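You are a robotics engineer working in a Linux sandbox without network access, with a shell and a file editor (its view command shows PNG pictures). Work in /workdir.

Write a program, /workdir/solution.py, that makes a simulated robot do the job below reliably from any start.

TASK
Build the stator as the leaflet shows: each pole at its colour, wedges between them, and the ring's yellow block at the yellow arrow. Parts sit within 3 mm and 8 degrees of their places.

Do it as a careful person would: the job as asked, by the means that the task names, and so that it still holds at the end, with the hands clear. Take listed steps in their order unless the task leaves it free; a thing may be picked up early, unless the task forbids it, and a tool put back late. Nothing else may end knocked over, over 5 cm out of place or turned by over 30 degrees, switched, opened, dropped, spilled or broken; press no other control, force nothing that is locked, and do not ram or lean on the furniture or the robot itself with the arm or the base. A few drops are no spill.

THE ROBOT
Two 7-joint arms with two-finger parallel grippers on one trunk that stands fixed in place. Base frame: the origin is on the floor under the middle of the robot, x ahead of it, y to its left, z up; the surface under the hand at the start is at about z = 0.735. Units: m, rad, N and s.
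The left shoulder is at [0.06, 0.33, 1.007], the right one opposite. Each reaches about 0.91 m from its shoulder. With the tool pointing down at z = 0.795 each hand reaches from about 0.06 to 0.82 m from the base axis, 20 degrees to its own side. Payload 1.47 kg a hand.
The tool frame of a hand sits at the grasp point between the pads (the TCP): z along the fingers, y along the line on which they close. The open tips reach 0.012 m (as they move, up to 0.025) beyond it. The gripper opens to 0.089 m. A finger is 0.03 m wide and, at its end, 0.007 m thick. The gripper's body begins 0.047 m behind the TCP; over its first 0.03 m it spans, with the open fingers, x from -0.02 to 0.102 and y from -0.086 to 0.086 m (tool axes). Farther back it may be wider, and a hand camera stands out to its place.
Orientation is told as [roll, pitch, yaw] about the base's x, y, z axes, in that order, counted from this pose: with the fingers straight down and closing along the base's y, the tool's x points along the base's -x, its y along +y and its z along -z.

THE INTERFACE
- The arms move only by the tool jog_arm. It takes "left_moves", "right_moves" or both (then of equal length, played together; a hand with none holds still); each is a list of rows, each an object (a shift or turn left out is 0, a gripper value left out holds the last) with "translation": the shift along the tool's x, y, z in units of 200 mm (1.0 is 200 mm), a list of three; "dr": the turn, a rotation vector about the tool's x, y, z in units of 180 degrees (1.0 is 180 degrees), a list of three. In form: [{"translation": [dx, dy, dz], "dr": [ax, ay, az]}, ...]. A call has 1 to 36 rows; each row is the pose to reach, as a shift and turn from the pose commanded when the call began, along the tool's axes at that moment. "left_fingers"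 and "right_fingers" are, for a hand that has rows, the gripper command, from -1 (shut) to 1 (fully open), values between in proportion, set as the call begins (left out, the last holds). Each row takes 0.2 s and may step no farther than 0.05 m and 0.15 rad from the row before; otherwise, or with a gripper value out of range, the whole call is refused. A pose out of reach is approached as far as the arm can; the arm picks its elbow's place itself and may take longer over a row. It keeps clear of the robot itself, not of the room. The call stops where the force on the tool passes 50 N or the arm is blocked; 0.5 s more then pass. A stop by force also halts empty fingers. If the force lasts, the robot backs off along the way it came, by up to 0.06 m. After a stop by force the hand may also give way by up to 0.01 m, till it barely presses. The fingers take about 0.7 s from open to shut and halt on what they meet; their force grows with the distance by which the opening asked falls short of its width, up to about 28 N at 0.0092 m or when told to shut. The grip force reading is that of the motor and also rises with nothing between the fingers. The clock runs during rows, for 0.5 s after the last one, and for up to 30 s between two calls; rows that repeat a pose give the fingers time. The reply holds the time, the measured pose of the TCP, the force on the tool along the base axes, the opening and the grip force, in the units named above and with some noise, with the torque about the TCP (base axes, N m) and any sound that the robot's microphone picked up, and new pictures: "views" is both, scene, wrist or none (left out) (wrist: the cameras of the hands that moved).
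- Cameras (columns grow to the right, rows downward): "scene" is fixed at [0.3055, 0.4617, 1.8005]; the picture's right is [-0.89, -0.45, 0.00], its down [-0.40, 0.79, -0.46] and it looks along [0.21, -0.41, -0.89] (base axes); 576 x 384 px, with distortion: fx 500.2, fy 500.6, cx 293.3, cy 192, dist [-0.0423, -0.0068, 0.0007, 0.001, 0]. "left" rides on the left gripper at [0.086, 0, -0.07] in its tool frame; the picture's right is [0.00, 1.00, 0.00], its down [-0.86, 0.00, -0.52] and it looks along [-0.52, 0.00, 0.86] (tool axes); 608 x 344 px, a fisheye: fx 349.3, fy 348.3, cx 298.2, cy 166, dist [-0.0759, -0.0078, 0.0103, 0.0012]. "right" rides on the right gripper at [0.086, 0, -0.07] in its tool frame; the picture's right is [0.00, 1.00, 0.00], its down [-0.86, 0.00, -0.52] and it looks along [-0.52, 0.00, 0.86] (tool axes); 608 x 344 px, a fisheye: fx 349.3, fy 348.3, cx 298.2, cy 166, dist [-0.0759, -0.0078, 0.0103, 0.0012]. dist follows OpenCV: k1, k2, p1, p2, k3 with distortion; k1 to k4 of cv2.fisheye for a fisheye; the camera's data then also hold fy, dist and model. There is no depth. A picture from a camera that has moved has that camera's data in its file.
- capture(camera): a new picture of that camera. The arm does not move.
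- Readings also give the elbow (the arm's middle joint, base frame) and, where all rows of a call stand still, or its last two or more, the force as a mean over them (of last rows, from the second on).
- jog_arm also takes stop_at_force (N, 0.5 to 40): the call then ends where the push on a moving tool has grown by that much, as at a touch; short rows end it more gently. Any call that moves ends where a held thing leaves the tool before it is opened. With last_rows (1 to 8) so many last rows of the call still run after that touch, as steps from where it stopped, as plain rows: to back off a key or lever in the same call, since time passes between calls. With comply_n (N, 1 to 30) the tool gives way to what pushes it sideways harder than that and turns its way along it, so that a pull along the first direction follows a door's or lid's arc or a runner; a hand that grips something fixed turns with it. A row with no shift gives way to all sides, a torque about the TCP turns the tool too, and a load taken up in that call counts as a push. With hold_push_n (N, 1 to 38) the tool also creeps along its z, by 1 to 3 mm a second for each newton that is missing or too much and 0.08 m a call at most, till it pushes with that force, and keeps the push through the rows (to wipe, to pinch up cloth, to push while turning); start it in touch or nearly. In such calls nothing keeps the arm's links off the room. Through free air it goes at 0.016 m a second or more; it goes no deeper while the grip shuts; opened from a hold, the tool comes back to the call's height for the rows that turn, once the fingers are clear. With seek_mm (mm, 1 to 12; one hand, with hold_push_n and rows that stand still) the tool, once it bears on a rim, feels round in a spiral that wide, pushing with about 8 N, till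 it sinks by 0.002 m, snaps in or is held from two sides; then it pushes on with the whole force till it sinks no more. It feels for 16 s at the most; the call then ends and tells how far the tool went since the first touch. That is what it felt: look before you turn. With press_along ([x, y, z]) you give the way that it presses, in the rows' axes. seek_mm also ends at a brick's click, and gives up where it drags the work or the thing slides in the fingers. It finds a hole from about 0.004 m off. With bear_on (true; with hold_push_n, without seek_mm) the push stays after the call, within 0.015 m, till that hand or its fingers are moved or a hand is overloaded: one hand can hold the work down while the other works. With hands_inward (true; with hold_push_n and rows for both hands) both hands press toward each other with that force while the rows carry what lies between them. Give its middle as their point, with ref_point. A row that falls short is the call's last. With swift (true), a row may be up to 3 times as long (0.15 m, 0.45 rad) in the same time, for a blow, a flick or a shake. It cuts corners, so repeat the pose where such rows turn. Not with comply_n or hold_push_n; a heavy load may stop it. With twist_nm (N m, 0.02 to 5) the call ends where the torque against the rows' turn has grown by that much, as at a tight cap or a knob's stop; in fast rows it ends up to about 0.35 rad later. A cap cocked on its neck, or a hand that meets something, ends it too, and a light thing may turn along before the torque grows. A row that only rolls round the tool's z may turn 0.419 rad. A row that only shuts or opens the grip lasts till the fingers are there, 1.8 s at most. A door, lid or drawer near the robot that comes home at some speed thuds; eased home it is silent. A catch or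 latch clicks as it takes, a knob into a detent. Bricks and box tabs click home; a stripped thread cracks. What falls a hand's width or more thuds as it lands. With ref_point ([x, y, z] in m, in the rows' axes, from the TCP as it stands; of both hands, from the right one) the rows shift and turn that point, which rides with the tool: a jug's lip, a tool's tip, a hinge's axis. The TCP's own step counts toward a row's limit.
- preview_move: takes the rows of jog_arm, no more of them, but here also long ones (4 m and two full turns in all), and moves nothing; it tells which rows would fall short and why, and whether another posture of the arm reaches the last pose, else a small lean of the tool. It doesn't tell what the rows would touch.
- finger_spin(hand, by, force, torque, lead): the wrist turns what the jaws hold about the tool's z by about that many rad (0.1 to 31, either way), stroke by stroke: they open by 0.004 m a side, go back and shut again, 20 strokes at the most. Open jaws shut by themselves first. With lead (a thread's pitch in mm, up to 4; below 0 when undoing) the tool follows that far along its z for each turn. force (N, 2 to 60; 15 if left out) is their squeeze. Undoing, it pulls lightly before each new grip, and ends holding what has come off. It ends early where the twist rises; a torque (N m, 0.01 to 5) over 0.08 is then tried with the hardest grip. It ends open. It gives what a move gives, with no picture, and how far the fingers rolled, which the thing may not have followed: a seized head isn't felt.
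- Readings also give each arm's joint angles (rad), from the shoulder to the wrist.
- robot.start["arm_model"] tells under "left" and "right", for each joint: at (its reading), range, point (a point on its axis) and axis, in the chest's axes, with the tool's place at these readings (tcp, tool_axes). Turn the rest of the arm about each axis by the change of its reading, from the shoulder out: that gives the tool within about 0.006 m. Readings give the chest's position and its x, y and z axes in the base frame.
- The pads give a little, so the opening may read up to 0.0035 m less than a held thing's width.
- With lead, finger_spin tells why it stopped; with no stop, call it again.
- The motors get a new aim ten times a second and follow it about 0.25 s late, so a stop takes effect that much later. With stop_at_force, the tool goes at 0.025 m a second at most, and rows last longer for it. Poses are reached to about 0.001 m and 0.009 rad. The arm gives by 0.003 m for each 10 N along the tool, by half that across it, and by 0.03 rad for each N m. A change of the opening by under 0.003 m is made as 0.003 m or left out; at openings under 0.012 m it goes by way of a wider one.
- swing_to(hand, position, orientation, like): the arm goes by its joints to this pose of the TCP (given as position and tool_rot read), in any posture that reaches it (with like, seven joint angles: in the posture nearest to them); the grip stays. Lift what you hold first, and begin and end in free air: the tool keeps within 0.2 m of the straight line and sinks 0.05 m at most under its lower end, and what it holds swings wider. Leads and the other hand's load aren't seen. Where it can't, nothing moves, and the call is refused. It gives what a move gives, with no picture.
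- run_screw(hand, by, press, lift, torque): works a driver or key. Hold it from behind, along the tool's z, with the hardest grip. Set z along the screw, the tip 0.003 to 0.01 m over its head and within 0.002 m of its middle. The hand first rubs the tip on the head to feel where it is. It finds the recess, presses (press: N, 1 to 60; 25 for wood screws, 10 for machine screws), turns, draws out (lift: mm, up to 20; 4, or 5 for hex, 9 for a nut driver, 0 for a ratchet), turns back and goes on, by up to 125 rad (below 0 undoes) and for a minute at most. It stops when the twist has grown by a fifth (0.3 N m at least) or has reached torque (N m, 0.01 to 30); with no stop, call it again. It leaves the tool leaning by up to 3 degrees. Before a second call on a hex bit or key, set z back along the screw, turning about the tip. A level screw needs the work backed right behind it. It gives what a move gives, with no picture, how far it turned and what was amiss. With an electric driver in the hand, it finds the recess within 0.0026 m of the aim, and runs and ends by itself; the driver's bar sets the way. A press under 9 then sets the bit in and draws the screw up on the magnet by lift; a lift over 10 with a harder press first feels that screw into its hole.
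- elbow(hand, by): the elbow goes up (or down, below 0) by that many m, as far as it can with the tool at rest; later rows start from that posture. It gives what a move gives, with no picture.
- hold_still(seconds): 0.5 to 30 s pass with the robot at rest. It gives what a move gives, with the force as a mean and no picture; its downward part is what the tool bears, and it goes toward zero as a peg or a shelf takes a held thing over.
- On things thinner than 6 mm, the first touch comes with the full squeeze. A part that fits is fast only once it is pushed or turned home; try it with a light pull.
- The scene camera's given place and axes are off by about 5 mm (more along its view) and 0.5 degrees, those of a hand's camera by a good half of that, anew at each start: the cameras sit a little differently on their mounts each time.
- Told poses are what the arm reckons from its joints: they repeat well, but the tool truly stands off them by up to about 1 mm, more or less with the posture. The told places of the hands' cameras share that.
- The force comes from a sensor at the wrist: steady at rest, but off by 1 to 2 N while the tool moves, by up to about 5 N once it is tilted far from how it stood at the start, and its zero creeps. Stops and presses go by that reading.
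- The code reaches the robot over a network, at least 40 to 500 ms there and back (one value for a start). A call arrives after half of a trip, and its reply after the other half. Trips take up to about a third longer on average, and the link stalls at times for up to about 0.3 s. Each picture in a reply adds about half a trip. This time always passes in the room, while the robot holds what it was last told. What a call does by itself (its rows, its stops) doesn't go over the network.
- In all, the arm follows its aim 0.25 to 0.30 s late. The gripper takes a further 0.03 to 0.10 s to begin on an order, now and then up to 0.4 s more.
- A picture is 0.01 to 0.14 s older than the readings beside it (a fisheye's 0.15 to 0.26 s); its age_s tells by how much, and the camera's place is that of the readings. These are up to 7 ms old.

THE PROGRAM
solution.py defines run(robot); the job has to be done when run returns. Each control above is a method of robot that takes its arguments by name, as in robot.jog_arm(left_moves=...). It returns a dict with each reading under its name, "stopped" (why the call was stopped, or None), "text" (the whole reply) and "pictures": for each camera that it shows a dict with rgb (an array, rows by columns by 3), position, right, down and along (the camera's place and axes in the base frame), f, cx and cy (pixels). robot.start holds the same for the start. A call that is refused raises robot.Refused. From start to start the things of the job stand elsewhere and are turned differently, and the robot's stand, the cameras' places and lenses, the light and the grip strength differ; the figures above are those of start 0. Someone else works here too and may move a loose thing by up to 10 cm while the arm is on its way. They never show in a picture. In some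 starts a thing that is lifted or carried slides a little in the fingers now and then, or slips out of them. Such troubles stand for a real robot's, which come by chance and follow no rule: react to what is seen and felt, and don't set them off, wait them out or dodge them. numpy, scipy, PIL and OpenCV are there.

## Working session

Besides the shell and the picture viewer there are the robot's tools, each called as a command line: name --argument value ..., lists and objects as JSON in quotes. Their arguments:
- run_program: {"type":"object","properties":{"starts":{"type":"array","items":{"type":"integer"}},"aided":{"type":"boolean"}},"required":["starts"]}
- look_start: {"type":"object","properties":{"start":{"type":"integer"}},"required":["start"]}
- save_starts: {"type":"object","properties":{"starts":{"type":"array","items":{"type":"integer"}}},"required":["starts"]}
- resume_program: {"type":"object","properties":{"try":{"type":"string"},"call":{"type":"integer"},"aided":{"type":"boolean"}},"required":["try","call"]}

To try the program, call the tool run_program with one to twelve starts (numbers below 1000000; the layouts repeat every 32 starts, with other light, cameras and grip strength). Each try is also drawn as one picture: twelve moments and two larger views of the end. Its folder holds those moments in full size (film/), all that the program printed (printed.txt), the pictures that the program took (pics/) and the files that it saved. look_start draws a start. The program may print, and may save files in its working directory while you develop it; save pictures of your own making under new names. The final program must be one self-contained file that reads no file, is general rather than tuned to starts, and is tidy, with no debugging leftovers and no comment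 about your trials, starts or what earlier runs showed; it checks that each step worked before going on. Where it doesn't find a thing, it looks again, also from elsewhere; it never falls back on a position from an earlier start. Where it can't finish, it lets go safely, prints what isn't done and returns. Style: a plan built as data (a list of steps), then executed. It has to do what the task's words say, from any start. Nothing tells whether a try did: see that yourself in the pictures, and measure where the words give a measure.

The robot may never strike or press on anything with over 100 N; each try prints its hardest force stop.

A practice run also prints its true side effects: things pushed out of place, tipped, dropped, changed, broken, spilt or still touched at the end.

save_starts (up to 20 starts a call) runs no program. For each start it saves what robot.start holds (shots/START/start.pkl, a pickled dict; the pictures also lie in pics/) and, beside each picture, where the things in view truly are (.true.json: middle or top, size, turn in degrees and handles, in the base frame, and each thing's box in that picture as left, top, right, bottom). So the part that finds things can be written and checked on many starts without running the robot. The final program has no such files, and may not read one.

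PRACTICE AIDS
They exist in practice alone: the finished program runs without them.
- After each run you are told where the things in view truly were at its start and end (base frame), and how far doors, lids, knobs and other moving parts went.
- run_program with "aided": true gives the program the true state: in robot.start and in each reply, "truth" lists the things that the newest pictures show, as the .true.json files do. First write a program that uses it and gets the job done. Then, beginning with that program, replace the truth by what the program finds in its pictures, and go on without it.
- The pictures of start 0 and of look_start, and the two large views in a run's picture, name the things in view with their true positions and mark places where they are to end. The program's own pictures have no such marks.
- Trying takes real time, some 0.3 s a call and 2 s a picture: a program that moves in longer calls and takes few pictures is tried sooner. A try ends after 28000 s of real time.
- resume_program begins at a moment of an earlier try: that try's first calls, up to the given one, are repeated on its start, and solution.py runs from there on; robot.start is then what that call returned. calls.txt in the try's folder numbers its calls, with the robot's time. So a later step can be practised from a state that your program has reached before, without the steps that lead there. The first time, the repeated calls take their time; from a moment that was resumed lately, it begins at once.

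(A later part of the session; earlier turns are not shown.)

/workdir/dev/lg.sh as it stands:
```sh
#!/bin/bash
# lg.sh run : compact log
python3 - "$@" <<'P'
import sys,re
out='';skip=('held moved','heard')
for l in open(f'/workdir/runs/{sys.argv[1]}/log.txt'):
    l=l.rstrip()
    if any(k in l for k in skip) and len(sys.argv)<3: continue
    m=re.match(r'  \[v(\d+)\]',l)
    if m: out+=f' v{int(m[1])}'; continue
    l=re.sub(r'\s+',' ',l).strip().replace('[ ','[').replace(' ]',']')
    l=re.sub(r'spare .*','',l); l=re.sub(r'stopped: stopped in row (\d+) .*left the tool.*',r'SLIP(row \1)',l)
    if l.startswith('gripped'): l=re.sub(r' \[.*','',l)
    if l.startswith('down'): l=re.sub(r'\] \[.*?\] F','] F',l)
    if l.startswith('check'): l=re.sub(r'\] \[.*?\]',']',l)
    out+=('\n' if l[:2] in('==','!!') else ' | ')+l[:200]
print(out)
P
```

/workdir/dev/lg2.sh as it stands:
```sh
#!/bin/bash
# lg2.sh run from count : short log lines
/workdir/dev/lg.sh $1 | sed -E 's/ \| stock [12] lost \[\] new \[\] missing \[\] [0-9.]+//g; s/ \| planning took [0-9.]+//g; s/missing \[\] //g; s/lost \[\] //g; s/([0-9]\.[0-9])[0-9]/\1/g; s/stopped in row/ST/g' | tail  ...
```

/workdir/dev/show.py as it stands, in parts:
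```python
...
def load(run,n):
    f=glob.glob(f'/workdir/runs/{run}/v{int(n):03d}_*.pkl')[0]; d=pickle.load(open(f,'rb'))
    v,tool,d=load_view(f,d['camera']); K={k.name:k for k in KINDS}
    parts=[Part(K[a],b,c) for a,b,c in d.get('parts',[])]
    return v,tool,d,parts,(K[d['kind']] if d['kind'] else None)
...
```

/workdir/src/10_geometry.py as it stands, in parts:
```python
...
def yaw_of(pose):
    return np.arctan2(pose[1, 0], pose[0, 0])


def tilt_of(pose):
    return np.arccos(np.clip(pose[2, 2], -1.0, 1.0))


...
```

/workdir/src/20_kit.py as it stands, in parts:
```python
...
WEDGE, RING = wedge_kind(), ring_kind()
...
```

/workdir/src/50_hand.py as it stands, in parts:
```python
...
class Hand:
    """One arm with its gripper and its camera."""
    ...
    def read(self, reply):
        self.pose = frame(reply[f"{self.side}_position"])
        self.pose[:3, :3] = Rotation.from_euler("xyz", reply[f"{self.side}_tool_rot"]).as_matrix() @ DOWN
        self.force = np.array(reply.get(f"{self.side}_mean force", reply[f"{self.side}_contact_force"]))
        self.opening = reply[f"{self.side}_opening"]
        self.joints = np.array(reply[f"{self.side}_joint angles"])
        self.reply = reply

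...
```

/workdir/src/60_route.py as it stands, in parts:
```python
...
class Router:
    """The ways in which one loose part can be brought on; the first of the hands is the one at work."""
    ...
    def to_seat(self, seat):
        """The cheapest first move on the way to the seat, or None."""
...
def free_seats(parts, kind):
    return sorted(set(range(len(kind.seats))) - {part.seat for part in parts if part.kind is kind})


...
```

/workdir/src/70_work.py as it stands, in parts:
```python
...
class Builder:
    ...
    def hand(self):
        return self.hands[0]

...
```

```bash
cd /workdir; cat src/60_route.py; sed -n 135,175p src/20_kit.py
```

```text
# ---------------------------------------------------------------- choosing hands and grips

JAW_GAPS = {6 * MM: 0.0, 3.5 * MM: 0.3, 2 * MM: 3.0}  # between pad and part as the fingers come down, and their costs
RELEASE_GAP = 3 * MM
DETOUR = 6.0  # the cost of setting a part down on the way
DEAD_END = 100.0  # the cost of leaving it where no way onward is known
EXTENT = np.array([0.35, 0.6])  # half the size of a height map, whose cells are 1 mm wide
FINGER_SKIN, GRIPPER_SKIN = [np.vstack([shape.edge, shape.skin]) for shape in (FINGER, GRIPPER)]


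@dataclass
class Move:
    """One pick and place: to the seat with this index, or to a pose on the board."""
    cost: float
    hand: Hand
    part: Part
    grip: Grip
    opening: float
    target: np.ndarray
    seat: int | None = None


def backed_off(tool, distance):
    """The tool moved as nearly upward as it can without a shift along its closing line."""
    return shifted(tool, distance * unit(UP - tool[2, 1] * tool[:3, 1]))


def cells(points):
    """The index into a height map for points in the yoke's frame."""
    return tuple(np.rint((np.clip(points[..., axis], -half, half) + half) / MM).astype(int)
                 for axis, half in enumerate(EXTENT))


def stamped(heights, bodies):
    """The height map, raised to the tops of (shape, pose) pairs in the yoke's frame."""
    heights = heights.copy()
    for solid, pose in [(solid, pose) for shape, pose in bodies for solid in shape.solids]:
        window = tuple(slice(index.min(), index.max() + 1) for index in cells(place(pose, solid.corners)))
        x, y = np.mgrid[window] * MM - EXTENT[:, None, None]
        a, b, c, d = (solid.planes @ inv(pose)).T[..., None, None]
        c = np.where(abs(c) < 1e-6, 1e-6, c)
        z = -(a * x + b * y + d) / c
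        top, bottom = np.where(c > 0, z, np.inf).min(0), np.where(c < 0, z, -np.inf).max(0)
        heights[window] = np.maximum(heights[window], np.where(top >= bottom, top, -np.inf))
    return heights


BARE = stamped(np.full(np.add(cells(EXTENT), 1), BENCH_Z - BOARD_Z, np.float32),
               [(FIXTURES, np.eye(4)), (YOKE, np.eye(4))])


class Room:
    """What the hands have to keep clear of, as a map of its heights."""

    def __init__(self, yoke, parts):
        self.yoke, self.local = yoke, inv(yoke)
        self.heights = stamped(BARE, [(part.kind.shape, self.local @ part.pose) for part in parts])
        self.fine, self.coarse = [cv2.dilate(self.heights, np.ones((size, size), np.uint8)) for size in (3, 15)]

    def level(self, point):
        return self.yoke[2, 3] + self.heights[cells(place(self.local, point))]

    def clearance(self, points, level):
        """How far points lie from the nearest thing that rises above the level."""
        low = (self.heights < level - self.yoke[2, 3]).astype(np.uint8)
        return MM * cv2.distanceTransform(low, cv2.DIST_L2, 5)[cells(place(self.local, points))]

    def admits(self, tools, opening, roomy=False):
        """Whether the hand can come down to tool poses; if roomy, with some room to spare."""
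        def clear(points, heights, margin):
            local = self.local @ tools
            spots = points @ np.swapaxes(local[..., :3, :3], -1, -2) + local[..., None, :3, 3]
            return np.all(spots[..., 2] > heights[cells(spots)] + margin, axis=-1)

        fingers = finger_points(opening, FINGER_SKIN[::12] if roomy else FINGER_SKIN)
        return clear(fingers, self.coarse if roomy else self.fine, 0.5 * MM) & clear(GRIPPER_SKIN, self.coarse, 5 * MM)

    def stops(self, kind):
        """Poses at which a part could be set down on the board, and what a stay there costs."""
        spots = place(self.yoke, list(product(ticks(-0.11, 0.11, 0.045), ticks(-0.34, 0.34, 0.045), [0.0])))
        poses, costs = [], []
        for spot, room in zip(spots, self.clearance(spots, self.yoke[2, 3] + 1 * MM) - kind.shape.radius):
            for rest, yaw in product(kind.set_downs, np.radians(range(0, 360, 30))) if room > 0.0 else ():
                poses.append(yawed(yaw, spot) @ shifted(rest, place(rest, kind.shape.middle) * (-1, -1, 0)))
                costs.append(DETOUR + 40.0 * max(0.0, 0.06 - room))
        return np.array(poses).reshape(-1, 4, 4), np.array(costs)


def strain(hands, kind, grips, poses):
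    """The cost, by pose, hand and grip, of holding a part there and of lifting it clear from there."""
    heights = poses[:, 2, :].T
    lowest = (kind.shape.corners @ heights[:3]).min(0) + heights[3]
    tools = poses[:, None] @ np.array([grip.tool for grip in grips])
    lifted = tools.copy()
    lifted[..., 2, 3] += np.maximum(CLEAR_Z + kind.sag - lowest, 10 * MM)[:, None]
    sound = (tools[..., 2, 2] < -0.4) & (abs(tools[..., 2, 1]) < 0.6)
    costs = []
    for hand in hands:
        spare, wrist = hand.reach(lifted)
        wrist = np.maximum(abs(wrist), abs(hand.reach(tools)[1]))
        cost = (np.maximum(0.0, 0.05 - spare) / 0.017) ** 2 + 2 * np.maximum(0.0, wrist - 2.0) ** 2 + abs(spare - 0.2)
        costs.append(np.where(sound & (spare > 5 * MM) & (spare < 0.3) & (wrist < 2.7), cost, np.inf))
    return np.stack(costs, axis=1) + [grip.cost for grip in grips] + 4 * tools[:, None, :, 2, 1] ** 2


class Router:
    """The ways in which one loose part can be brought on; the first of the hands is the one at work."""

    def __init__(self, hands, yoke, parts, part, last_resort=False):
        self.hands, self.part, self.kind = hands, part, part.kind
        self.room = Room(yoke, [other for other in parts if other is not part])
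        part.pose = min((part.pose @ twin for twin in self.kind.twins), key=lambda pose: pose[:3, 2] @ (1.0, 0.0, -3.0))
        grips = self.kind.grips
        if not part.upright:
            level, lowest = self.room.level(part.middle), part.corners[:, 2].min()
            if abs(lowest - level) < 4 * MM:  # it lies on what is under it, whose height is better known
                part.pose, lowest = raised(part.pose, level - lowest), level
            grips = grips + rescue_grips(self.kind.shape, part.pose, max(level, lowest))
        if last_resort:
            grips = grips + scattered_grips(*part.body)
        costs = np.array([self.first_costs(grips, gap) + extra for gap, extra in JAW_GAPS.items()])
        best = [index for index in np.argsort(costs.min(axis=(0, 1)))[:30] if np.isfinite(costs[..., index]).any()]
        self.grips, self.pick = [grips[index] for index in best], costs.min(0)[:, best]
        self.gaps = np.array(list(JAW_GAPS))[costs.min(1).argmin(0)[best]]

    def costs(self, grips, poses, gap, roomy=False):
        """The cost, by pose, hand and grip, of holding the part where the fingers have this gap to open in."""
        costs = strain(self.hands, self.kind, grips, poses)
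        for index, grip in enumerate(grips):
            worth = np.flatnonzero(np.isfinite(costs[..., index]).any(1))
            costs[worth[~self.room.admits(poses[worth] @ grip.tool, grip.width + 2 * gap, roomy)], :, index] = np.inf
        return costs

    def first_costs(self, grips, gap):
        """The cost, by hand and grip, of taking hold where the part is; what was tried before costs more."""
        tried = [[hand.tries(self.part.pose @ grip.tool) for grip in grips] for hand in self.hands]
        opened, shut = [self.costs(grips, self.part.pose[None], space)[0] for space in (gap, -2 * MM)]
        return np.maximum(opened, shut) + 2.0 * np.array(tried) + [[0.0], [1.0]]

    def move(self, cost, hand, grip, target, seat=None):
        opening = self.grips[grip].width + 2 * self.gaps[grip]
        return Move(cost, self.hands[hand], self.part, self.grips[grip], opening, target, seat)

    def seating(self, grips, goal):
        """The cost, by hand and grip, of putting the part into the yoke."""
        return np.where([grip.seating for grip in grips], self.costs(grips, goal[None], RELEASE_GAP)[0], np.inf)

    @cached_property
    def stops(self):
        """Poses on the board, what a stay there costs, and the costs of leaving and of fetching the part there."""
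        poses, stay = self.room.stops(self.kind)
        return poses, stay, *(self.costs(grips, poses, max(JAW_GAPS), True) for grips in (self.grips, self.kind.grips))

    def by_stop(self, put):
        """The best move to a stop, or None; put is the cost of the last leg of the way on from there."""
        poses, stay, leave, fetch = self.stops
        if not np.isfinite(leave).any():
            return None
        onward = stay + (fetch + put).min(axis=(1, 2))
        for _ in range(2):
            again = (fetch + onward[:, None, None]).min(0)
            onward = np.minimum(onward, stay + (fetch + again).min(axis=(1, 2)))
        total = self.pick + leave + np.minimum(onward, stay + DEAD_END)[:, None, None]
        stop, hand, grip = np.unravel_index(total.argmin(), total.shape)
        return self.move(total.min(), hand, grip, poses[stop]) if np.isfinite(total.min()) else None

    def to_seat(self, seat):
        """The cheapest first move on the way to the seat, or None."""
        if not self.grips:
            return None
        goal = self.room.yoke @ raised(self.kind.seats[seat], self.kind.release)
        total = self.pick + self.seating(self.grips, goal)
        moves = [self.move(total.min(), *np.unravel_index(total.argmin(), total.shape), goal, seat)]
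        if total.min() > DETOUR:
            moves.append(self.by_stop(self.seating(self.kind.grips, goal)))
        return min((move for move in moves if move and move.cost < DEAD_END), key=lambda move: move.cost, default=None)

    def aside(self):
        """The cheapest move to an open place on the board, or None."""
        return self.by_stop(np.where([grip.seating for grip in self.kind.grips], 0.0, np.inf)) if self.grips else None


def free_seats(parts, kind):
    return sorted(set(range(len(kind.seats))) - {part.seat for part in parts if part.kind is kind})


def next_move(hands, yoke, parts, kind, favourite):
    """The move to go on with for a kind of part, or None.

    What has fallen on the yoke comes first. The parts are shared out among the free seats; where none can be
    gripped, a neighbour has to make room.
    """
    loose = [part for part in parts if part.seat is None]
    strays = [part for part in loose if norm((part.middle - yoke[:3, 3])[:2]) < 80 * MM]
    routers = [Router(hands, yoke, parts, part) for part in strays or loose if strays or part.kind is kind]
    if len(strays) < 2 and all(router.kind is kind for router in routers):
        options = [[router.to_seat(seat) for seat in free_seats(parts, kind)] for router in routers] or [[]]
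        pairs = zip(*linear_sum_assignment([[move.cost if move else DEAD_END for move in row] for row in options]))
        if moves := [options[row][column] for row, column in pairs if options[row][column]]:
            return min(moves, key=lambda move: move.cost - (move.part is favourite))
    gaps = {part: min((norm(part.middle - router.part.middle) for router in routers), default=1.0) for part in loose}
    in_the_way = [part for part in sorted(loose, key=gaps.get) if part in strays or 0.0 < gaps[part] < 0.08]
    cases = [*((part, False) for part in in_the_way), *((router.part, True) for router in routers)]
    return next(filter(None, (Router(hands, yoke, parts, *case).aside() for case in cases)), None)

def grips_from(shape, pose, offers):
    """The sound grips among (tips, cost) offers for a part at this pose, each centred on what is between the pads.

    A part that widens just beyond both pads would be squeezed out, and one that widens much is in their way.
    """
    points = place(pose, np.vstack([shape.edge, shape.skin]))
    passed = np.vstack([points - drop * UP for drop in ticks(0.0, 0.03, 0.01)])
    grips = []
    for tips, cost in offers:
        x, y, z = place(inv(tips), points).T
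        held = y[(abs(x) < 13 * MM) & (z < -2 * MM)]
        if len(held) < 20 or not 10 * MM < np.ptp(held) < 80 * MM:
            continue
        x, y, z = place(inv(tips), passed).T
        near = y[(abs(x) < 17 * MM) & (z < 0.7 * MM)]
        widening = held.min() - near.min(), near.max() - held.max()
        tool = inv(pose) @ tips @ frame((0.0, (near.min() + near.max()) / 2, -tip_reach(np.ptp(held))))
        if (min(widening) < 0.6 * MM and max(widening) < 5 * MM
                and GRIPPER.distance(place(inv(tool), shape.corners)).min() > 3 * MM):
            grips.append(Grip(tool, np.ptp(near), cost, False))
    return grips


def cross_grips(shape, pose, along, level, stances, cost):
    """Grips on a part that lies or leans at this pose, that share along its length, with the tips down at the level.

    Each stance is a heading, counted from the way to the part's top, and a lean, in degrees.
    """
    spot = (*place(pose, shape.middle * (1, 1, 2 * along))[:2], level)
    ahead = np.arctan2(pose[1, 2], pose[0, 2])
    return grips_from(shape, pose, [(tips_at(spot, ahead + heading, lean), cost + lean ** 2)
                                    for heading, lean in np.radians(stances)])


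def righting_grips(shape, rests, along):
    """Grips with which a lying part can be stood up, or be brought to where it can."""
    return [grip for rest in rests for grip in cross_grips(shape, rest, along, 1.5 * MM, RIGHTING, 1.0)]


def rescue_grips(shape, pose, floor):
```

```bash
cd /workdir; cat src/70_work.py
```

```text
# ---------------------------------------------------------------- working

AS_GRIPPED = np.array([0.4 * MM, 0.4 * MM, 0.2 * MM, 0.004, 0.004, 0.008])  # how freely a part may move in a fit
SLID = np.array([3 * MM, 0.6 * MM, 3 * MM, 0.012, 0.06, 0.012])
IN_SEAT = np.array([1 * MM, 1 * MM, 3 * MM, 0.02, 0.02, 0.03])
MOVES = 8  # picks in a row for one step
SIGHTS = 6  # close looks in a row for one pick
FAINT = 0.3  # the merit that will do for a part that is known to be there
NUDGES = [(0.0, 0.0), (0.0, 0.0), (0.0, 0.7), (0.0, -0.7), (0.8, 0.0), (-0.8, 0.0)]  # mm, for each try at a seat
LOOKOUTS = [(0.62, 0.05), (0.5, 0.3), (0.5, -0.15), (0.75, 0.25), (0.35, 0.1)]  # mirrored for the right hand
OVERVIEWS = [(-0.03, 0.19, 0.0), (-0.03, -0.19, 0.0)]  # in the yoke's frame
STATIONS = [(0.0, 0.0, 0.0), *((x, y, 0.0) for y in (-0.14, -0.36, 0.14, 0.36) for x in (-0.15, 0.08))]


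class Builder:
    """The robot's two hands and what it knows of the kit."""

    def __init__(self, robot):
        self.yoke = None
        self.parts = []  # all known parts that are not in the fingers
        self.hands = [Hand(robot, side, self.parts) for side in ("left", "right")]  # the one at work comes first

    @property
    def hand(self):
        return self.hands[0]

    def others(self, part):
        return [other for other in self.parts if other is not part]

    def blockers(self, part):
        return [(YOKE, self.yoke), *(other.body for other in self.others(part))]

    def loose(self):
        return [part for part in self.parts if part.seat is None]

    def switch_to(self, hand):
        """Give the room over the board to this hand."""
        if hand is not self.hand:
            self.hand.park()
            self.hands.reverse()
        if not hand.calibrated:
            self.calibrate()

    # ---- keeping track

    def search_yoke(self):
        self.hands[1].park()
        for _ in range(2):
            for x, y in LOOKOUTS:
                yoke = find_yoke(self.hand.look_at(np.array([x, y * self.hand.outward, BOARD_Z]), 0.4))
                if yoke is not None:
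                    self.yoke = yoke
                    return self.calibrate()
            self.hand.park()
            self.hands.reverse()
        raise Setback("the yoke isn't to be seen")

    def calibrate(self):
        """Measure the working hand's camera, and with it the yoke."""
        hand, views, yokes = self.hand, [], []
        for turn in (-1.0, 0.0, 1.0, 0.5, -0.5):
            view = hand.look_at(self.yoke[:3, 3] + 0.03 * UP, 0.22, turn)
            yoke = find_yoke(view, [part.body for part in self.parts])
            if yoke is not None:
                views.append(view)
                yokes.append(yoke)
            if len(views) == 3:
                hand.camera, self.yoke = calibrate(views, yokes, hand.camera)
                hand.calibrated = True
                return
        raise Setback(f"the {hand.side} camera doesn't get a good view of the yoke")

    def yoke_in(self, view, load=()):
        """The yoke's pose as this view shows it."""
        blockers = [*load, *(part.body for part in self.parts)]
        yoke = fit([view], YOKE, self.yoke, YOKE_PLAY, blockers, raised(self.yoke, YOKE_RIM), (12.0, *WIDE))
        if support([view], YOKE, yoke, blockers) < 0.5:
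            raise Setback("the yoke isn't where it was")
        return yoke

    def check_yoke(self):
        """If the yoke has been pushed, measure it anew and forget where the loose parts were."""
        yoke = find_yoke(self.hand.look_at(self.yoke[:3, 3], 0.33), [part.body for part in self.parts])
        if yoke is not None and abs(place(yoke, YOKE.corners) - place(self.yoke, YOKE.corners))[:, :2].max() > 4 * MM:
            self.yoke = yoke
            self.parts[:] = [Part(part.kind, yoke @ part.kind.seats[part.seat], part.seat)
                             for part in self.parts if part.seat is not None]
            self.calibrate()

    def take_stock(self, views, aimed_at=None):
        """Update the loose parts from a view or a pair: refine those shown, forget those gone, add missing ones."""
        for part in self.loose():
            if part is aimed_at or (len(views) > 1 or part.upright) and well_seen(views, part, self.blockers(part)):
                before = part.corners
                merit, part.pose = refine(views, part.kind, [part.pose], self.blockers(part))
                if part is aimed_at or merit < SURE: LOG("  sight" if part is aimed_at else "  weak", merit)
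                if merit < (LIKELY if len(views) > 1 or abs(part.corners - before).max() < 3 * MM else SURE):
                    self.parts.remove(part)
        Search(views, self.yoke, self.parts).run()

    def missing(self):
        return [kind for kind in KINDS if count(self.parts, kind) < len(kind.seats)]

    def hand_for(self, spot):
        """The working hand, after a change of hands if the spot is too far for it."""
        if norm((spot - self.hand.shoulder)[:2]) > max(0.72, norm((spot - self.hands[1].shoulder)[:2])):
            self.switch_to(self.hands[1])
        return self.hand

    def inspect(self, spot, aimed_at=None):
        self.take_stock(self.hand.look_twice(np.array([*spot[:2], BOARD_Z])), aimed_at)

    def survey(self):
        """Look over the board, then closely at what may be a missing part, then everywhere, till all are found."""
        views = []
        for spot in place(self.yoke, OVERVIEWS):
            if self.missing():
                views.append(self.hand_for(spot).look_at(spot, 0.33))
                self.take_stock(views[-1:])
        leads = [spot for view in views for spot in Search([view], self.yoke, self.parts).leads()]
        for spot in [*leads, *place(self.yoke, STATIONS)]:
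            if self.missing():
                self.hand_for(spot)
                self.inspect(spot)

    # ---- picking up and setting down

    def sight(self, move):
        """Bring the hand over the part and see where it is now."""
        hand, part, tool = move.hand, move.part, move.part.pose @ move.grip.tool
        self.switch_to(hand)
        standing = part.upright and move.grip.seating
        if standing:
            hand.swing(tool)
            self.take_stock([hand.look(move.opening)], part)
        if not standing or part not in self.parts:
            self.inspect(part.middle, part)
        if part not in self.parts:
            self.survey()

    def choose(self, kind):
        """The next move for a kind of part, planned after a close look from the hand that is to make it."""
        if not count(self.loose(), kind):
            self.survey()
        sighted = None
        for _ in range(SIGHTS):
            move = next_move(self.hands, self.yoke, self.parts, kind, sighted)
            if move is None:
                self.parts[:] = [part for part in self.parts if part.kind is not kind or part.seat is not None]
                break
            if move.part is sighted and move.hand is self.hand:
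                return move
            self.sight(move)
            sighted = move.part
        raise Setback(f"no {kind.name} is to be seen and reached")

    def approach(self, move):
        """Bring the fingers down to the part by feel."""
        hand, tool, opening = move.hand, move.part.pose @ move.grip.tool, move.opening
        hand.visited.append(tool)
        if abs(hand.opening - opening) > 1.5 * MM:
            hand.set_fingers(opening)
        if norm(turn_of(inv(hand.aim) @ tool)) > 0.3:
            hand.swing(tool)
        hand.carry(backed_off(tool, 0.04))
        hand.feel([tool] if move.grip.seating else [backed_off(tool, 0.04), tool], 4.0)
        if not hand.is_at(tool, 3 * MM, 0.05):
            raise Setback(f"the fingers met something on their way to the {move.part.kind.name}")

    def pick(self, move):
        hand, part, grip = move.hand, move.part, move.grip
        self.approach(move)
        hand.set_fingers(0.0)
        LOG("  gripped", hand.opening * 1000, grip.width * 1000, hand.force)
        if not (0.85 if grip.seating else 0.5) * grip.width < hand.opening < grip.width + 3.5 * MM:
            raise Setback(f"the fingers missed the {part.kind.name}")
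        self.parts.remove(part)
        held = inv(hand.pose) @ part.pose
        askew = held @ grip.tool
        hand.load, hand.held = part, frame((0.0, -askew[1, 3], 0.0), turn_of(askew) * (-1, 0, -1)) @ held

    def measure(self, view, rolls=()):
        """Take from a view how the part sits in the fingers. False if it doesn't show that."""
        hand, shape = self.hand, self.hand.load.kind.shape
        pose = hand.pose @ hand.held
        pads = hand.pose @ frame((0.0, 0.0, tip_reach(hand.opening) - 5 * MM))
        fits = [(0.0, fit([view], shape, pose, AS_GRIPPED, (), pads))]
        for slide, swing in product((0.0, 4 * MM, 8 * MM), (0.0, -0.15, 0.15)):
            guess = raised(pads @ frame(turn=(0.0, swing, 0.0)) @ inv(pads) @ pose, -slide)
            fits.append((0.08 + 0.5 * abs(swing), fit([view], shape, guess, SLID, (), pads, WIDE[1:])))
        fits += [(0.08, fit([view], shape, pose @ yawed(roll), FREE, (), pads, WIDE)) for roll in rolls]
        handicaps, poses = zip(*fits)
        merit, pose = best_fit([view], hand.load.kind, poses, (), handicaps)
        LOG("  in hand", merit)
        if merit > FAINT:
            hand.held = inv(hand.pose) @ pose
        return merit > FAINT

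    def let_go(self):
        """Open a little and rise; the part is taken to stay as it was held."""
        hand = self.hand
        part, hand.load = hand.load, None
        part.pose = hand.pose @ hand.held
        self.parts.append(part)
        hand.set_fingers(hand.opening + 2 * RELEASE_GAP)
        hand.move(backed_off(hand.aim, 0.02), 0.01)
        hand.rise()
        return part

    def set_down(self, target):
        """Set the held part down on the board with the target's tilt, whichever way it has rolled in the fingers."""
        hand = self.hand
        hand.carry(target @ inv(hand.held), around=self.yoke[:3, 3])
        seen = self.measure(hand.look(), rolls=np.radians(range(-45, 46, 15)))
        tool = hand.aim
        if tilt_of(target) < 0.1:
            upright = Rotation.align_vectors([UP], [(tool @ hand.held)[:3, 2]])[0].as_rotvec()
            tool = frame(tool[:3, 3], upright) @ frame(-tool[:3, 3]) @ tool
        tool = raised(tool, self.yoke[2, 3] - hand.lowest(tool))
        hand.feel([raised(tool, 10 * MM)], 4.0)
        hand.feel([raised(tool, -3 * MM if seen else -15 * MM)], 1.5)
        LOG("  set down", (hand.pose - tool)[:3, 3] / MM, hand.force)
        part = self.let_go()
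        if not part.upright:  # it may have rolled over
            self.parts.remove(part)
            self.inspect(part.middle)

    # ---- seating

    def insert(self, seat):
        """Lower the held part into its seat by feel; where it lands on an edge, look and try again."""
        hand, kind = self.hand, self.hand.load.kind
        hand.carry(self.yoke @ kind.seats[seat] @ inv(hand.held), around=self.yoke[:3, 3])
        for nudge in NUDGES:
            view = hand.look()
            if not self.measure(view):
                raise Setback(f"the {kind.name} doesn't sit in the fingers as it should")
            goal = self.yoke_in(view, [(kind.shape, hand.pose @ hand.held)]) @ kind.seats[seat]
            way = [goal @ frame(np.array([outward + nudge[0], nudge[1], up]) * MM) @ inv(hand.held)
                   for outward, up in kind.way_in]
            hand.feel([raised(way[0], max(0.0, hand.aim[2, 3] - way[0][2, 3])), *way], 5.0)
            rel = inv(goal) @ hand.pose @ hand.held
            LOG("  down", rel[:3, 3] / MM, turn_of(rel) * 1000, "F", goal[:3, :3].T @ hand.force, bool(hand.reply["stopped"]), "spare", hand.reach(hand.pose)[0] * 1000, hand.joints)
            height = (inv(goal) @ hand.pose @ hand.held)[2, 3]
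            if height < kind.release + 2.5 * MM:
                return self.let_go()
            hand.move(raised(hand.aim, max(height, kind.way_in[0][1] * MM) - height + 4 * MM), 0.01)
        raise Setback(f"the {kind.name} doesn't go in")

    def is_home(self, part, seat, down=False):
        """Look whether the part sits in its seat; down tells that it has been felt to be at the seat's height."""
        view, kind, blockers = self.hand.look(), part.kind, self.blockers(part)
        goal = self.yoke_in(view) @ kind.seats[seat]
        heights = ticks(0.0, 0.0 if down else max(16 * MM, part.pose[2, 3] - goal[2, 3] + 8 * MM), 4 * MM)
        play = IN_SEAT * (1, 1, 0.1 if down else 1, 1, 1, 1)
        fits = [fit([view], kind.shape, raised(goal, height), play, blockers) for height in heights]
        merit, pose = best_fit([view], kind, fits, blockers, 0.08 * (heights > 0.0))
        LOG("  check", (inv(goal) @ pose)[:3, 3] / MM, turn_of(inv(goal) @ pose) * 1000, merit)
        if merit < FAINT:
            self.parts.remove(part)
            raise Setback(f"the {kind.name} isn't in its seat")
        offset = inv(goal) @ pose
        part.pose = self.yoke @ kind.seats[seat] @ offset
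        miss = (place(offset, kind.shape.middle) - kind.shape.middle) * (1, 1, 1.0 if kind is WEDGE else 0.6)
        return norm(miss) < 2.3 * MM and norm(turn_of(offset)) < 0.1

    def press(self, part):
        """Push a wedge down with the shut fingers. True if they get to where its top is when it is home."""
        hand, hover, opening = self.hand, self.hand.aim, self.hand.opening
        hand.set_fingers(0.0)
        top, home = place(part.pose, (1 * MM, 0.0, BLOCK_TOP)), self.yoke[2, 3] + YOKE_FLOOR + BLOCK_TOP
        tips = place(hand.aim, finger_points(0.0))
        tool = shifted(hand.aim, top - tips[tips[:, 2] < tips[:, 2].min() + 0.3 * MM].mean(0))
        hand.carry(tool)
        hand.feel([raised(tool, home - top[2] - 4 * MM)], 20.0)
        down = hand.lowest(hand.pose) < home + 1.8 * MM
        LOG("  pressed", (hand.lowest(hand.pose) - home) / MM, hand.force)
        hand.carry(hover)
        hand.set_fingers(opening)
        return down

    def confirm(self, part, seat):
        """See that the part has gone home; a wedge that stands high is pushed."""
        if not (self.is_home(part, seat) or part.kind is WEDGE and self.is_home(part, seat, self.press(part))):
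            raise Setback(f"the {part.kind.name} hasn't gone home")
        part.seat = seat

    def settle(self, part):
        """Take a closer look at a loose part that seems to have fallen into a seat of its own."""
        kind, grips = part.kind, [grip for grip in part.kind.grips if grip.seating]
        for seat, twin in product(free_seats(self.parts, kind), kind.twins):
            goal = self.yoke @ kind.seats[seat]
            offset = inv(goal) @ part.pose @ twin
            if norm(offset[:2, 3]) < 8 * MM and offset[2, 3] < 0.045 and norm(turn_of(offset)) < 0.25:
                costs = strain(self.hands, kind, grips, goal[None])[0]
                hand, grip = np.unravel_index(costs.argmin(), costs.shape)
                part.pose = goal @ offset
                self.switch_to(self.hands[hand])
                self.hand.swing(goal @ grips[grip].tool)
                self.hand.carry(self.hand.above(goal @ grips[grip].tool))
                self.hand.set_fingers(grips[grip].width + 2 * RELEASE_GAP)
                with suppress(Setback):
                    self.confirm(part, seat)
                return

    def fill(self, kind, number):
        """See to it that so many parts of a kind are seated."""
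        for _ in range(MOVES):
            if len(kind.seats) - len(free_seats(self.parts, kind)) >= number:
                return
            move = self.choose(kind)
            LOG("==", move.part.kind.name, move.hand.side, move.seat, round(move.cost, 1), "lean", np.degrees(np.pi - tilt_of(move.part.pose @ move.grip.tool)), move.part.middle * 1000, "tilt", np.degrees(tilt_of(move.part.pose)), "gripcost", move.grip.cost, "gap", (move.opening - move.grip.width) * 500, "->", move.target[:3, 3] * 1000, round(np.degrees(tilt_of(move.target))))
            self.pick(move)
            if move.seat is None:
                self.set_down(move.target)
            else:
                self.confirm(self.insert(move.seat), move.seat)
        raise Setback(f"the {kind.name} keeps being set down elsewhere")

    # ---- after a setback, and at the end

    def empty_hand(self):
        """Take a part that is still held back to where it came from, and get the hand clear."""
        hand = self.hand
        with suppress(Setback):
            if hand.load:
                hand.carry(hand.visited[-1])
        with suppress(Setback):
            if hand.load:
                hand.feel([raised(hand.aim, hand.visited[-1][2, 3] - hand.aim[2, 3] - 2 * MM)], 2.0)
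                self.let_go()
        if hand.opening < 5 * MM or hand.reply[f"{hand.side}_gripper_force"] > 10.0:
            hand.set_fingers(hand.opening + 2 * RELEASE_GAP)
        hand.rise()

    def recover(self):
        """Look at what has happened where the hand was, and find all parts again."""
        spot = self.hand.pose[:3, 3]
        self.empty_hand()
        if self.yoke is not None and self.hand.calibrated:
            self.check_yoke()
            self.hand_for(spot)
            self.inspect(spot)
            self.survey()
            for part in self.loose():
                self.settle(part)

    def withdraw(self):
        self.empty_hand()
        self.hand.set_fingers(FULL_OPENING)
        self.hand.park()


# ---------------------------------------------------------------- the plan

TRIES = 10
PLAN = [
    ("find the yoke", Builder.search_yoke),
    ("find the parts", Builder.survey),
    *((f"seat {kind.name} {number} of {len(kind.seats)}", partial(Builder.fill, kind=kind, number=number))
      for kind in KINDS for number in range(1, len(kind.seats) + 1)),
]


def carry_out(builder, words, action):
    """Do one step, looking again after each setback. True if it worked."""
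    for attempt in range(TRIES):
        try:
            if attempt:
                builder.recover()
            action(builder)
            return True
        except (Setback, builder.hand.robot.Refused) as setback:
            print(f"{words}: {setback}")
            LOG("!!", f"{words}: {setback}", builder.hand.pose[:3, 3] * 1000, builder.hand.reply["clock"])
    return False


def run(robot):
    builder = Builder(robot)
    left = list(PLAN)
    while left and carry_out(builder, *left[0]):
        left.pop(0)
    builder.withdraw()
    print("Not done: " + ", ".join(words for words, _ in left) if left else "The stator is built.")
```

```bash
cd /workdir; dev/lg2.sh 026_start2054 1 200 300 | head -90; cat dev/show.py dev/cl.py dev/ts.py
```

```text
 v1 v2 v3 v4 v5 | stock 1 new 6 missing ['wedge', 'ring'] 1.6 v6 v7 v8 v9 | stock 1 new [('wedge', [587, -312, 780], 0), ('wedge', [587, -374, 779], 0), ('wedge', [587, -250, 779], 0), ('wedge', [652, -374, 779], 0), ('wedge', [652, -250, 780], 0), ('ring', [772, -315 v10 v11 | stock 2 new [('wedge'
== red pole right 0 0.5 lean 20.1 [618.5 64.9 784.6] tilt 0.1 gripcost 0.1 gap 6.0 -> [744.1 -75.7 759.1] 0 | gripped 18.1 18.0 v13 | in hand 0.6 | down [0.4 -0.6 -0.] F [-0.9 0.9 1.9] False  v14 | check [0.2 0. -0.8] 0.6 v15 | sight 0.6
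== red pole left 1 1.6 lean 39.9 [807.4 50.5 784.6] tilt 0.0 gripcost 0.6 gap 6.0 -> [659.6 -124.6 759.2] 0 | gripped 14.0 14.0 v16 | in hand 0.5 | down [0.1 0.2 0.1] F [0.8 -1.3 -0.6] True  v17 | check [-0.1 -0.2 -0.1] 0.6 v18 | sight 0.5
== white pole left 0 1.2 lean 30.0 [796.2 140.2 784.8] tilt 0.0 gripcost 0.4 gap 6.0 -> [701.8 -51.3 759.1] 0 | gripped 14.0 14.0 v19 | in hand 0.6 | down [-0.3 -0. -0.2] F [0.5 1.4 0.4] False  v20 | check [0. -0.1 0.5] 0.5 v21 | sight 0.7
== white pole left None 7.9 lean 19.8 [706.3 140.8 784.7] tilt 0.1 gripcost 0.1 gap 6.0 -> [591.2 239.4 747.] 0 | gripped 18.1 18.0 v22 | in hand 0.6 | set down [-0.1 0.3 0.3] [-0.2 -0.2 -1.5] v23 | sight 0.6
== white pole right 1 1.0 lean 29.9 [592.8 240.6 785.] tilt 0.1 gripcost 0.2 gap 6.0 -> [701.9 -149. 759.2] 0 | gripped 18.1 18.0 v24 | in hand 0.5 | down [0.4 0.1 0.8] F [-0.6 0.6 1.6] True  v25 | check [-0. 0.4 0.9] 0.7 v26 | sight 0.7
== blue pole right 0 1.2 lean 40.0 [626.2 121.8 784.6] tilt 0.1 gripcost 0.4 gap 6.0 -> [659.5 -75.7 759.2] 0 | gripped 18.1 18.0 v27 | in hand 0.5 | down [-0. -0.1 -0.3] F [1.3 -0.6 -1.] True  v28 | check [0.3 -0.3 -0.1] 0.6 v29 | sight 0.7
== blue pole right 1 1.2 lean 30.0 [723.6 60.4 784.8] tilt 0.1 gripcost 0.4 gap 6.0 -> [744.2 -124.5 759.1] 0 | gripped 14.0 14.0 v30 | in hand 0.5 | down [0.3 -0. 0.1] F [0. 0.6 0.3] True  v31 | check [0.4 -0.2 0.2] 0.7 v32 | sight 0.6
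== wedge right 4 0.2 lean 0.0 [586.7 -312.3 778.7] tilt 0.0 gripcost 0.0 gap 6.0 -> [677.3 -142.8 775.2] 0 | gripped 15.9 15.6 v33 | in hand 0.7 | down [-0.4 -0.6 15.7] F [-0.6 0.1 0.] False  v34 | check [0.1 0.3 1.2] 0.6 v35 | sight 0.7
== wedge right 3 0.2 lean 0.0 [651.9 -312.1 779.3] tilt 0.0 gripcost 0.0 gap 6.0 -> [652.6 -100.2 775.2] 0 | gripped 15.9 15.6 v36 | in hand 0.6 | down [0.2 -0.1 15.7] F [0.2 0. -0.4] False  v37 | check [0.1 -0.3 1.2] 0.6 v38 | sight 0.6 v39 | sight 0.6 v40 | sight 0.6 v41 | sight 0.6 v42 | sight 0.
!! seat wedge 3 of 6: no wedge is to be seen and reached [652.3 -250.6 921.5] 323.2 v44 v45 v46 v47 | sight 0.6 v48 | sight 0.6 v49 | sight 0.6 v50 | sight 0.6 v51 | sight 0.6 v52 | sight 0.6
!! seat wedge 3 of 6: no wedge is to be seen and reached [586.7 -250.8 921.9] 355.1 v53 v54 v55 v56 | sight 0.6 v57 | sight 0.6 v58 | sight 0.6 v59 | sight 0.6 v60 | sight 0.6 v61 | sight 0.6
!! seat wedge 3 of 6: no wedge is to be seen and reached [587.5 -249.8 921.7] 383.8 v62 v63 v64 v65 | sight 0.6 v66 | sight 0.6 v67 | sight 0.6 v68 | sight 0.6 v69 | sight 0.6 v70 | sight 0.6
!! seat wedge 3 of 6: no wedge is to be seen and reached [587.2 -250.6 921.9] 412.6 v71 v72 v73 v74 | sight 0.6 v75 | sight 0.6 v76 | sight 0.6 v77 | sight 0.6 v78 | sight 0.6 v79 | sight 0.6
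!! seat wedge 3 of 6: no wedge is to be seen and reached [586.9 -250.8 921.4] 441.6 v80 v81 v82 v83 | sight 0.6 v84 | sight 0.6 v85 | sight 0.6 v86 | sight 0.6 v87 | sight 0.6 v88 | sight 0.6
!! seat wedge 3 of 6: no wedge is to be seen and reached [587.4 -249.7 921.4] 470.2 v89 v90 v91 v92 | sight 0.6 v93 | sight 0.7 v94 | sight 0.6 v95 | sight 0.6 v96 | sight 0.6 v97 | sight 0.6
!! seat wedge 3 of 6: no wedge is to be seen and reached [587.7 -249.4 921.5] 499.1 v98 v99 v100 v101 | sight 0.6 v102 | sight 0.6 v103 | sight 0.6 v104 | sight 0.6 v105 | sight 0.6 v106 | sight 0.6
!! seat wedge 3 of 6: no wedge is to be seen and reached [587.2 -249.7 921.4] 527.9 v107 v108 v109 v110 | sight 0.6 v111 | sight 0.6 v112 | sight 0.6 v113 | sight 0.6 v114 | sight 0.6 v115 | sight 0.6
!! seat wedge 3 of 6: no wedge is to be seen and reached [587.1 -249.8 921.5] 557.2 v116 v117 v118 v119 | sight 0.6 v120 | sight 0.6 v121 | sight 0.6 v122 | sight 0.6 v123 | sight 0.6 v124 | sight 0.6
!! seat wedge 3 of 6: no wedge is to be seen and reached [587.7 -249.5 921.7] 586.2
exec(open('/workdir/dev/load.py').read())
import sys
def load(run,n):
    f=glob.glob(f'/workdir/runs/{run}/v{int(n):03d}_*.pkl')[0]; d=pickle.load(open(f,'rb'))
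    v,tool,d=load_view(f,d['camera']); K={k.name:k for k in KINDS}
    parts=[Part(K[a],b,c) for a,b,c in d.get('parts',[])]
    return v,tool,d,parts,(K[d['kind']] if d['kind'] else None)
if __name__=='__main__':
    run=sys.argv[1]; sc=float(sys.argv[2]); ims=[]
    for n in sys.argv[3:]:
        raw=n.endswith('r'); v,tool,d,parts,kind=load(run,n.rstrip('r'))
        items=[p.body for p in parts]
        if kind:
            pose=fit([v],kind.shape,tool@d['held'],AS_GRIPPED,(),tool@frame((0,0,.02)),WIDE); items.append((kind.shape,pose))
        if d.get('yoke') is not None: items.append((YOKE,fit([v],YOKE,d['yoke'],YOKE_PLAY,items,raised(d['yoke'],YOKE_RIM))))
        im=np.ascontiguousarray(overlay(v,[] if raw else items,sc=sc)); cv2.putText(im,n,(5,20),0,.7,(0,255,255),2); ims.append(im)
    c=max(1,int(1900//ims[0].shape[1])); c=min(c,len(ims))
    while len(ims)%c: ims.append(ims[0]*0)
    cv2.imwrite('/workdir/view/a.png',np.vstack([np.hstack(ims[i:i+c]) for i in range(0,len(ims),c)]))
# cl.py run n... : class maps
exec(open('/workdir/dev/show.py').read().split("if __name__")[0])
pal=np.array([(255,0,0),(200,100,30),(0,0,255),(0,255,0),(255,255,0),(255,255,255),(120,120,120),(70,50,30),(220,190,140),(40,40,40),(255,0,255)],np.uint8)
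ims=[]
for a in sys.argv[2:]:
    v,tool,d,parts,kind=load(sys.argv[1],a)
    ims.append(np.hstack([(255*(v.rgb/255).clip(0,1)**.8).astype(np.uint8),pal[v.classes]]))
cv2.imwrite('/workdir/view/a.png',cv2.resize(np.vstack(ims),None,fx=1.5,fy=1.5,interpolation=cv2.INTER_NEAREST)[:,:,::-1])
# ts.py run:n,m ... : stereo search with what was known at view n (parts near the yoke or tilted are dropped)
exec(open('/workdir/dev/show.py').read().split("if __name__")[0])
DEBUG=1; ims=[]
for a in sys.argv[1:]:
    run,ns=a.split(':'); run=f'{run.split("_")[0]}_start{run.split("_")[1]}'; L=[load(run,n) for n in ns.split(',')]
    views=[l[0] for l in L]; yoke=L[0][2]['yoke']
    parts=[p for p in L[0][3] if p.seat is not None or (tilt_of(p.pose)<0.1 and norm((p.middle-yoke[:3,3])[:2])>0.1 and abs(p.pose[2,3]-BOARD_Z)<0.012)]
    n=len(parts); t=time.time(); print('--',a,'base',(norm(views[0].eye-views[1].eye)*1000).round(),'missing',[k.name for k in KINDS if count(parts,k)<len(k.seats)])
    S=Search(views,yoke,parts); S.run(); print('t',round(time.time()-t,1))
    c=parts[n].middle if len(parts)>n else yoke[:3,3]+(0,0,.05); size=300
    for v in views:
        u=v.project(c); r=0.07*350/norm(c-v.eye); sc=3
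        im=np.ascontiguousarray(overlay(v,[p.body for p in parts[n:]],sc=sc)); M=np.array([[size/(2*r*sc),0,0],[0,size/(2*r*sc),0]]); M[:,2]=size/2-M[0,0]*u*sc
        im=cv2.warpAffine(im,M,(size,size),flags=cv2.INTER_AREA); cv2.putText(im,a,(5,20),0,.5,(0,255,255),1); ims.append(im)
c=min(len(ims),6)
while len(ims)%c: ims.append(ims[0]*0)
cv2.imwrite('/workdir/view/a.png',np.vstack([np.hstack(ims[i:i+c]) for i in range(0,len(ims),c)]))
```

```bash
cd /workdir; export OMP_NUM_THREADS=1; cat dev/load.py; cat dev/t5.py; cat > dev/tp.py <<'E'
# tp.py run n... : planner at the state logged with view n
exec(open('/workdir/dev/show.py').read().split("if __name__")[0])
class R: pass
def hands_for(d):
    r=R(); r.start=pickle.load(open('/workdir/shots/0/start.pkl','rb')); r.start['chest position']=d['chest position']
    hs=[Hand(r,s,[]) for s in ('left','right')]
    return hs
if __name__=='__main__':
  run=sys.argv[1]
  for n in sys.argv[2:]:
    v,tool,d,parts,kind=load(run,n); hs=hands_for(d)
    side=glob.glob(f'/workdir/runs/{run}/v{int(n):03d}_*.pkl')[0].split('_')[-1][:-4]
    if hs[0].side!=side: hs.reverse()
    print('--',n,side,(tool[:3,3]*1000).round())
    for p in parts:
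        if p.seat is None and p.kind is WEDGE:
            r=Router(hs,d['yoke'],parts,p)
            print((p.middle*1000).round(1),round(np.degrees(yaw_of(p.pose))),round(np.degrees(tilt_of(p.pose))),[(s,m and (m.hand.side,round(m.cost,2),m.seat)) for s in free_seats(parts,WEDGE) for m in [r.to_seat(s)]])
E
python dev/tp.py 026_start2054 38 39 40 41 42 43
```

```text
import glob,pickle,time
def LOG(*a): pass
for f in sorted(glob.glob('/workdir/src/*.py')): exec(compile(open(f).read(),f,'exec'))
def truth_parts(truth):
    parts=[];yoke=None
    for t in truth:
        n=t['name']
        if 'yoke' in n: yoke=yawed(np.radians(t['yaw']+90),(t['centre'][0],t['centre'][1],BOARD_Z)); continue
        k=[k for k in KINDS if (k.name.split()[0] in n and 'pole' in n and 'pole' in k.name) or (k.name==n.split()[-1])]
        if k:
            parts.append(Part(k[0],yawed(np.radians(t['yaw']+90),(t['centre'][0],t['centre'][1],t['foot_top_z'][0]))))
    return yoke,parts
def overlay(v,items,sc=2,gm=0.8):
    im=cv2.resize((255*(v.rgb/255).clip(0,1)**gm).astype(np.uint8),None,fx=sc,fy=sc,interpolation=cv2.INTER_CUBIC)
    for k,(sh,T) in enumerate(items):
        i=sh.edges_shown(place(inv(T),v.eye)); P=place(T,sh.edge[i]); P=P[v.open_to(P,items[:k]+items[k+1:])]
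        for u in v.project(P): cv2.circle(im,tuple(np.round(((u+.5)*sc-.5)*16).astype(int)),10,(0,255,255),-1,cv2.LINE_AA,4)
    return im[:,:,::-1]
def reply_pose(d,side):
    p=frame(d[side+'_position']); p[:3,:3]=Rotation.from_euler('xyz',d[side+'_tool_rot']).as_matrix()@DOWN; return p
def told(picture):
    left,_,right=np.linalg.svd(np.array([picture["right"], picture["down"], picture["along"]], float).T)
    T=frame(picture['position']); T[:3,:3]=left@right; return T
def load_view(f,camera=None):
    d=pickle.load(open(f,'rb')); side=f[:-4].split('_')[-1]; tool=reply_pose(d,side); pic=d['pictures'][side]
    return View(pic,told(pic) if camera is None else tool@camera,[(FINGER,p) for p in finger_poses(tool,d[side+'_opening'])]),tool,d
PAL=np.array([(0,0,255),(0,110,230),(255,60,0),(0,200,0),(0,255,255),(255,255,255),(90,90,90),(50,80,100),(130,180,210),(60,60,60),(0,0,0)],np.uint8)
def merit(v,kind,pose,bl=()): return best_fit([v],kind,[pose],bl)[0]
def start_truth(s):
    import json
    things={}
    for f in glob.glob(f'/workdir/shots/{s%32}/pics/*.true.json'):
        for t in json.load(open(f))['things']: things[t['name'],tuple(t['centre'])]=t
    return truth_parts(things.values())
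exec(open('/workdir/dev/load.py').read())
import json,sys
for s in map(int,sys.argv[1:] or range(32)):
    class R: start=pickle.load(open(f'shots/{s}/start.pkl','rb'))
    things={}
    for f in glob.glob(f'shots/{s}/pics/*.true.json'):
        for t in json.load(open(f))['things']: things[t['name'],tuple(t['centre'])]=t
    yoke,parts=truth_parts(things.values())
    if len(parts)<13: print(s,'only',len(parts))
    if yoke is None: yoke=frame([p for p in parts if p.kind is RING][0].pose[:3,3]-(0.07,-0.215,0.01))
    hands=[Hand(R,x,parts) for x in('left','right')]; out=[]; t=time.time()
    for kind in [RED,RED,WHITE,WHITE,BLUE,BLUE]+[WEDGE]*6+[RING]:
        for k in range(3):
            m=next_move(hands,yoke,parts,kind,None)
            if m is None: out.append('NONE'); break
            hands.sort(key=lambda h:h is not m.hand)
            sp=min(m.hand.reach(raised(p@m.grip.tool,CLEAR_Z-p[2,3]))[0] for p in (m.part.pose,m.target))
            out.append(f"{m.hand.side[0]}{np.degrees(np.arccos(-m.grip.tool[2,2])):.0f}"+(f"({sp/MM:.0f})" if sp<.025 else '')+('*' if m.seat is None else ''))
            m.part.seat=m.seat; m.part.pose=m.target if m.seat is None else yoke@kind.seats[m.seat]
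            if m.seat is not None: break
    print(s,yoke[:2,3].round(2),' '.join(out),round(time.time()-t))
-- 38 right [ 587. -251.  922.]
[ 587.  -374.1  779.5] 0 0 [(0, ('right', np.float64(4.27), 0)), (1, ('right', np.float64(0.72), 1)), (2, ('right', np.float64(0.62), 2)), (5, ('right', np.float64(0.4), 5))]
[ 587.1 -250.4  779.5] 1 0 [(0, ('right', np.float64(4.24), 0)), (1, ('right', np.float64(0.75), 1)), (2, ('right', np.float64(0.66), 2)), (5, ('right', np.float64(0.38), 5))]
[ 651.7 -374.3  779.2] 0 0 [(0, ('right', np.float64(4.33), 0)), (1, ('right', np.float64(0.78), 1)), (2, ('right', np.float64(0.69), 2)), (5, ('right', np.float64(0.46), 5))]
[ 652.  -249.8  779.2] 0 0 [(0, ('right', np.float64(4.3), 0)), (1, ('right', np.float64(0.81), 1)), (2, ('right', np.float64(0.72), 2)), (5, ('right', np.float64(0.44), 5))]
-- 39 right [ 652. -251.  922.]
[ 587.2 -374.2  779.6] -1 0 [(0, ('right', np.float64(4.27), 0)), (1, ('right', np.float64(0.72), 1)), (2, ('right', np.float64(0.63), 2)), (5, ('right', np.float64(0.4), 5))]
[ 586.8 -250.1  779.5] -1 0 [(0, ('right', np.float64(4.23), 0)), (1, ('right', np.float64(0.76), 1)), (2, ('right', np.float64(0.66), 2)), (5, ('right', np.float64(0.38), 5))]
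[ 651.7 -374.3  779.2] 0 0 [(0, ('right', np.float64(4.33), 0)), (1, ('right', np.float64(0.78), 1)), (2, ('right', np.float64(0.69), 2)), (5, ('right', np.float64(0.46), 5))]
[ 652.1 -250.2  779.2] 0 0 [(0, ('right', np.float64(4.3), 0)), (1, ('right', np.float64(0.81), 1)), (2, ('right', np.float64(0.72), 2)), (5, ('right', np.float64(0.44), 5))]
-- 40 right [ 587. -250.  922.]
[ 587.2 -374.2  779.6] -1 0 [(0, ('right', np.float64(4.27), 0)), (1, ('right', np.float64(0.72), 1)), (2, ('right', np.float64(0.63), 2)), (5, ('right', np.float64(0.4), 5))]
[ 586.8 -250.   779.4] 1 0 [(0, ('right', np.float64(4.24), 0)), (1, ('right', np.float64(0.75), 1)), (2, ('right', np.float64(0.66), 2)), (5, ('right', np.float64(0.38), 5))]
[ 651.8 -374.   779.2] 0 0 [(0, ('right', np.float64(4.33), 0)), (1, ('right', np.float64(0.78), 1)), (2, ('right', np.float64(0.69), 2)), (5, ('right', np.float64(0.46), 5))]
[ 651.4 -250.   779.2] -1 0 [(0, ('right', np.float64(4.3), 0)), (1, ('right', np.float64(0.81), 1)), (2, ('right', np.float64(0.72), 2)), (5, ('right', np.float64(0.44), 5))]
-- 41 right [ 652. -250.  922.]
[ 587.1 -373.7  779.6] 0 0 [(0, ('right', np.float64(4.27), 0)), (1, ('right', np.float64(0.72), 1)), (2, ('right', np.float64(0.62), 2)), (5, ('right', np.float64(0.4), 5))]
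[ 586.7 -250.   779.5] -1 0 [(0, ('right', np.float64(4.24), 0)), (1, ('right', np.float64(0.76), 1)), (2, ('right', np.float64(0.66), 2)), (5, ('right', np.float64(0.38), 5))]
[ 651.8 -374.   779.2] 0 0 [(0, ('right', np.float64(4.33), 0)), (1, ('right', np.float64(0.78), 1)), (2, ('right', np.float64(0.69), 2)), (5, ('right', np.float64(0.46), 5))]
[ 651.7 -250.   779.3] 0 0 [(0, ('right', np.float64(4.3), 0)), (1, ('right', np.float64(0.81), 1)), (2, ('right', np.float64(0.72), 2)), (5, ('right', np.float64(0.44), 5))]
-- 42 right [ 587. -250.  922.]
[ 587.1 -373.7  779.6] 0 0 [(0, ('right', np.float64(4.27), 0)), (1, ('right', np.float64(0.72), 1)), (2, ('right', np.float64(0.62), 2)), (5, ('right', np.float64(0.4), 5))]
[ 586.8 -249.7  779.4] 0 0 [(0, ('right', np.float64(4.24), 0)), (1, ('right', np.float64(0.75), 1)), (2, ('right', np.float64(0.66), 2)), (5, ('right', np.float64(0.38), 5))]
[ 651.6 -373.7  779.1] 0 0 [(0, ('right', np.float64(4.33), 0)), (1, ('right', np.float64(0.78), 1)), (2, ('right', np.float64(0.69), 2)), (5, ('right', np.float64(0.46), 5))]
[ 651.5 -249.8  779.3] 0 0 [(0, ('right', np.float64(4.3), 0)), (1, ('right', np.float64(0.81), 1)), (2, ('right', np.float64(0.72), 2)), (5, ('right', np.float64(0.44), 5))]
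-- 43 right [ 652. -251.  922.]
[ 587.  -373.8  779.6] -1 0 [(0, ('right', np.float64(4.27), 0)), (1, ('right', np.float64(0.72), 1)), (2, ('right', np.float64(0.63), 2)), (5, ('right', np.float64(0.4), 5))]
[ 586.9 -250.   779.4] -1 0 [(0, ('right', np.float64(4.23), 0)), (1, ('right', np.float64(0.76), 1)), (2, ('right', np.float64(0.66), 2)), (5, ('right', np.float64(0.38), 5))]
[ 651.6 -373.7  779.1] 0 0 [(0, ('right', np.float64(4.33), 0)), (1, ('right', np.float64(0.78), 1)), (2, ('right', np.float64(0.69), 2)), (5, ('right', np.float64(0.46), 5))]
[ 651.9 -250.2  779.4] -1 0 [(0, ('right', np.float64(4.3), 0)), (1, ('right', np.float64(0.81), 1)), (2, ('right', np.float64(0.72), 2)), (5, ('right', np.float64(0.44), 5))]
```

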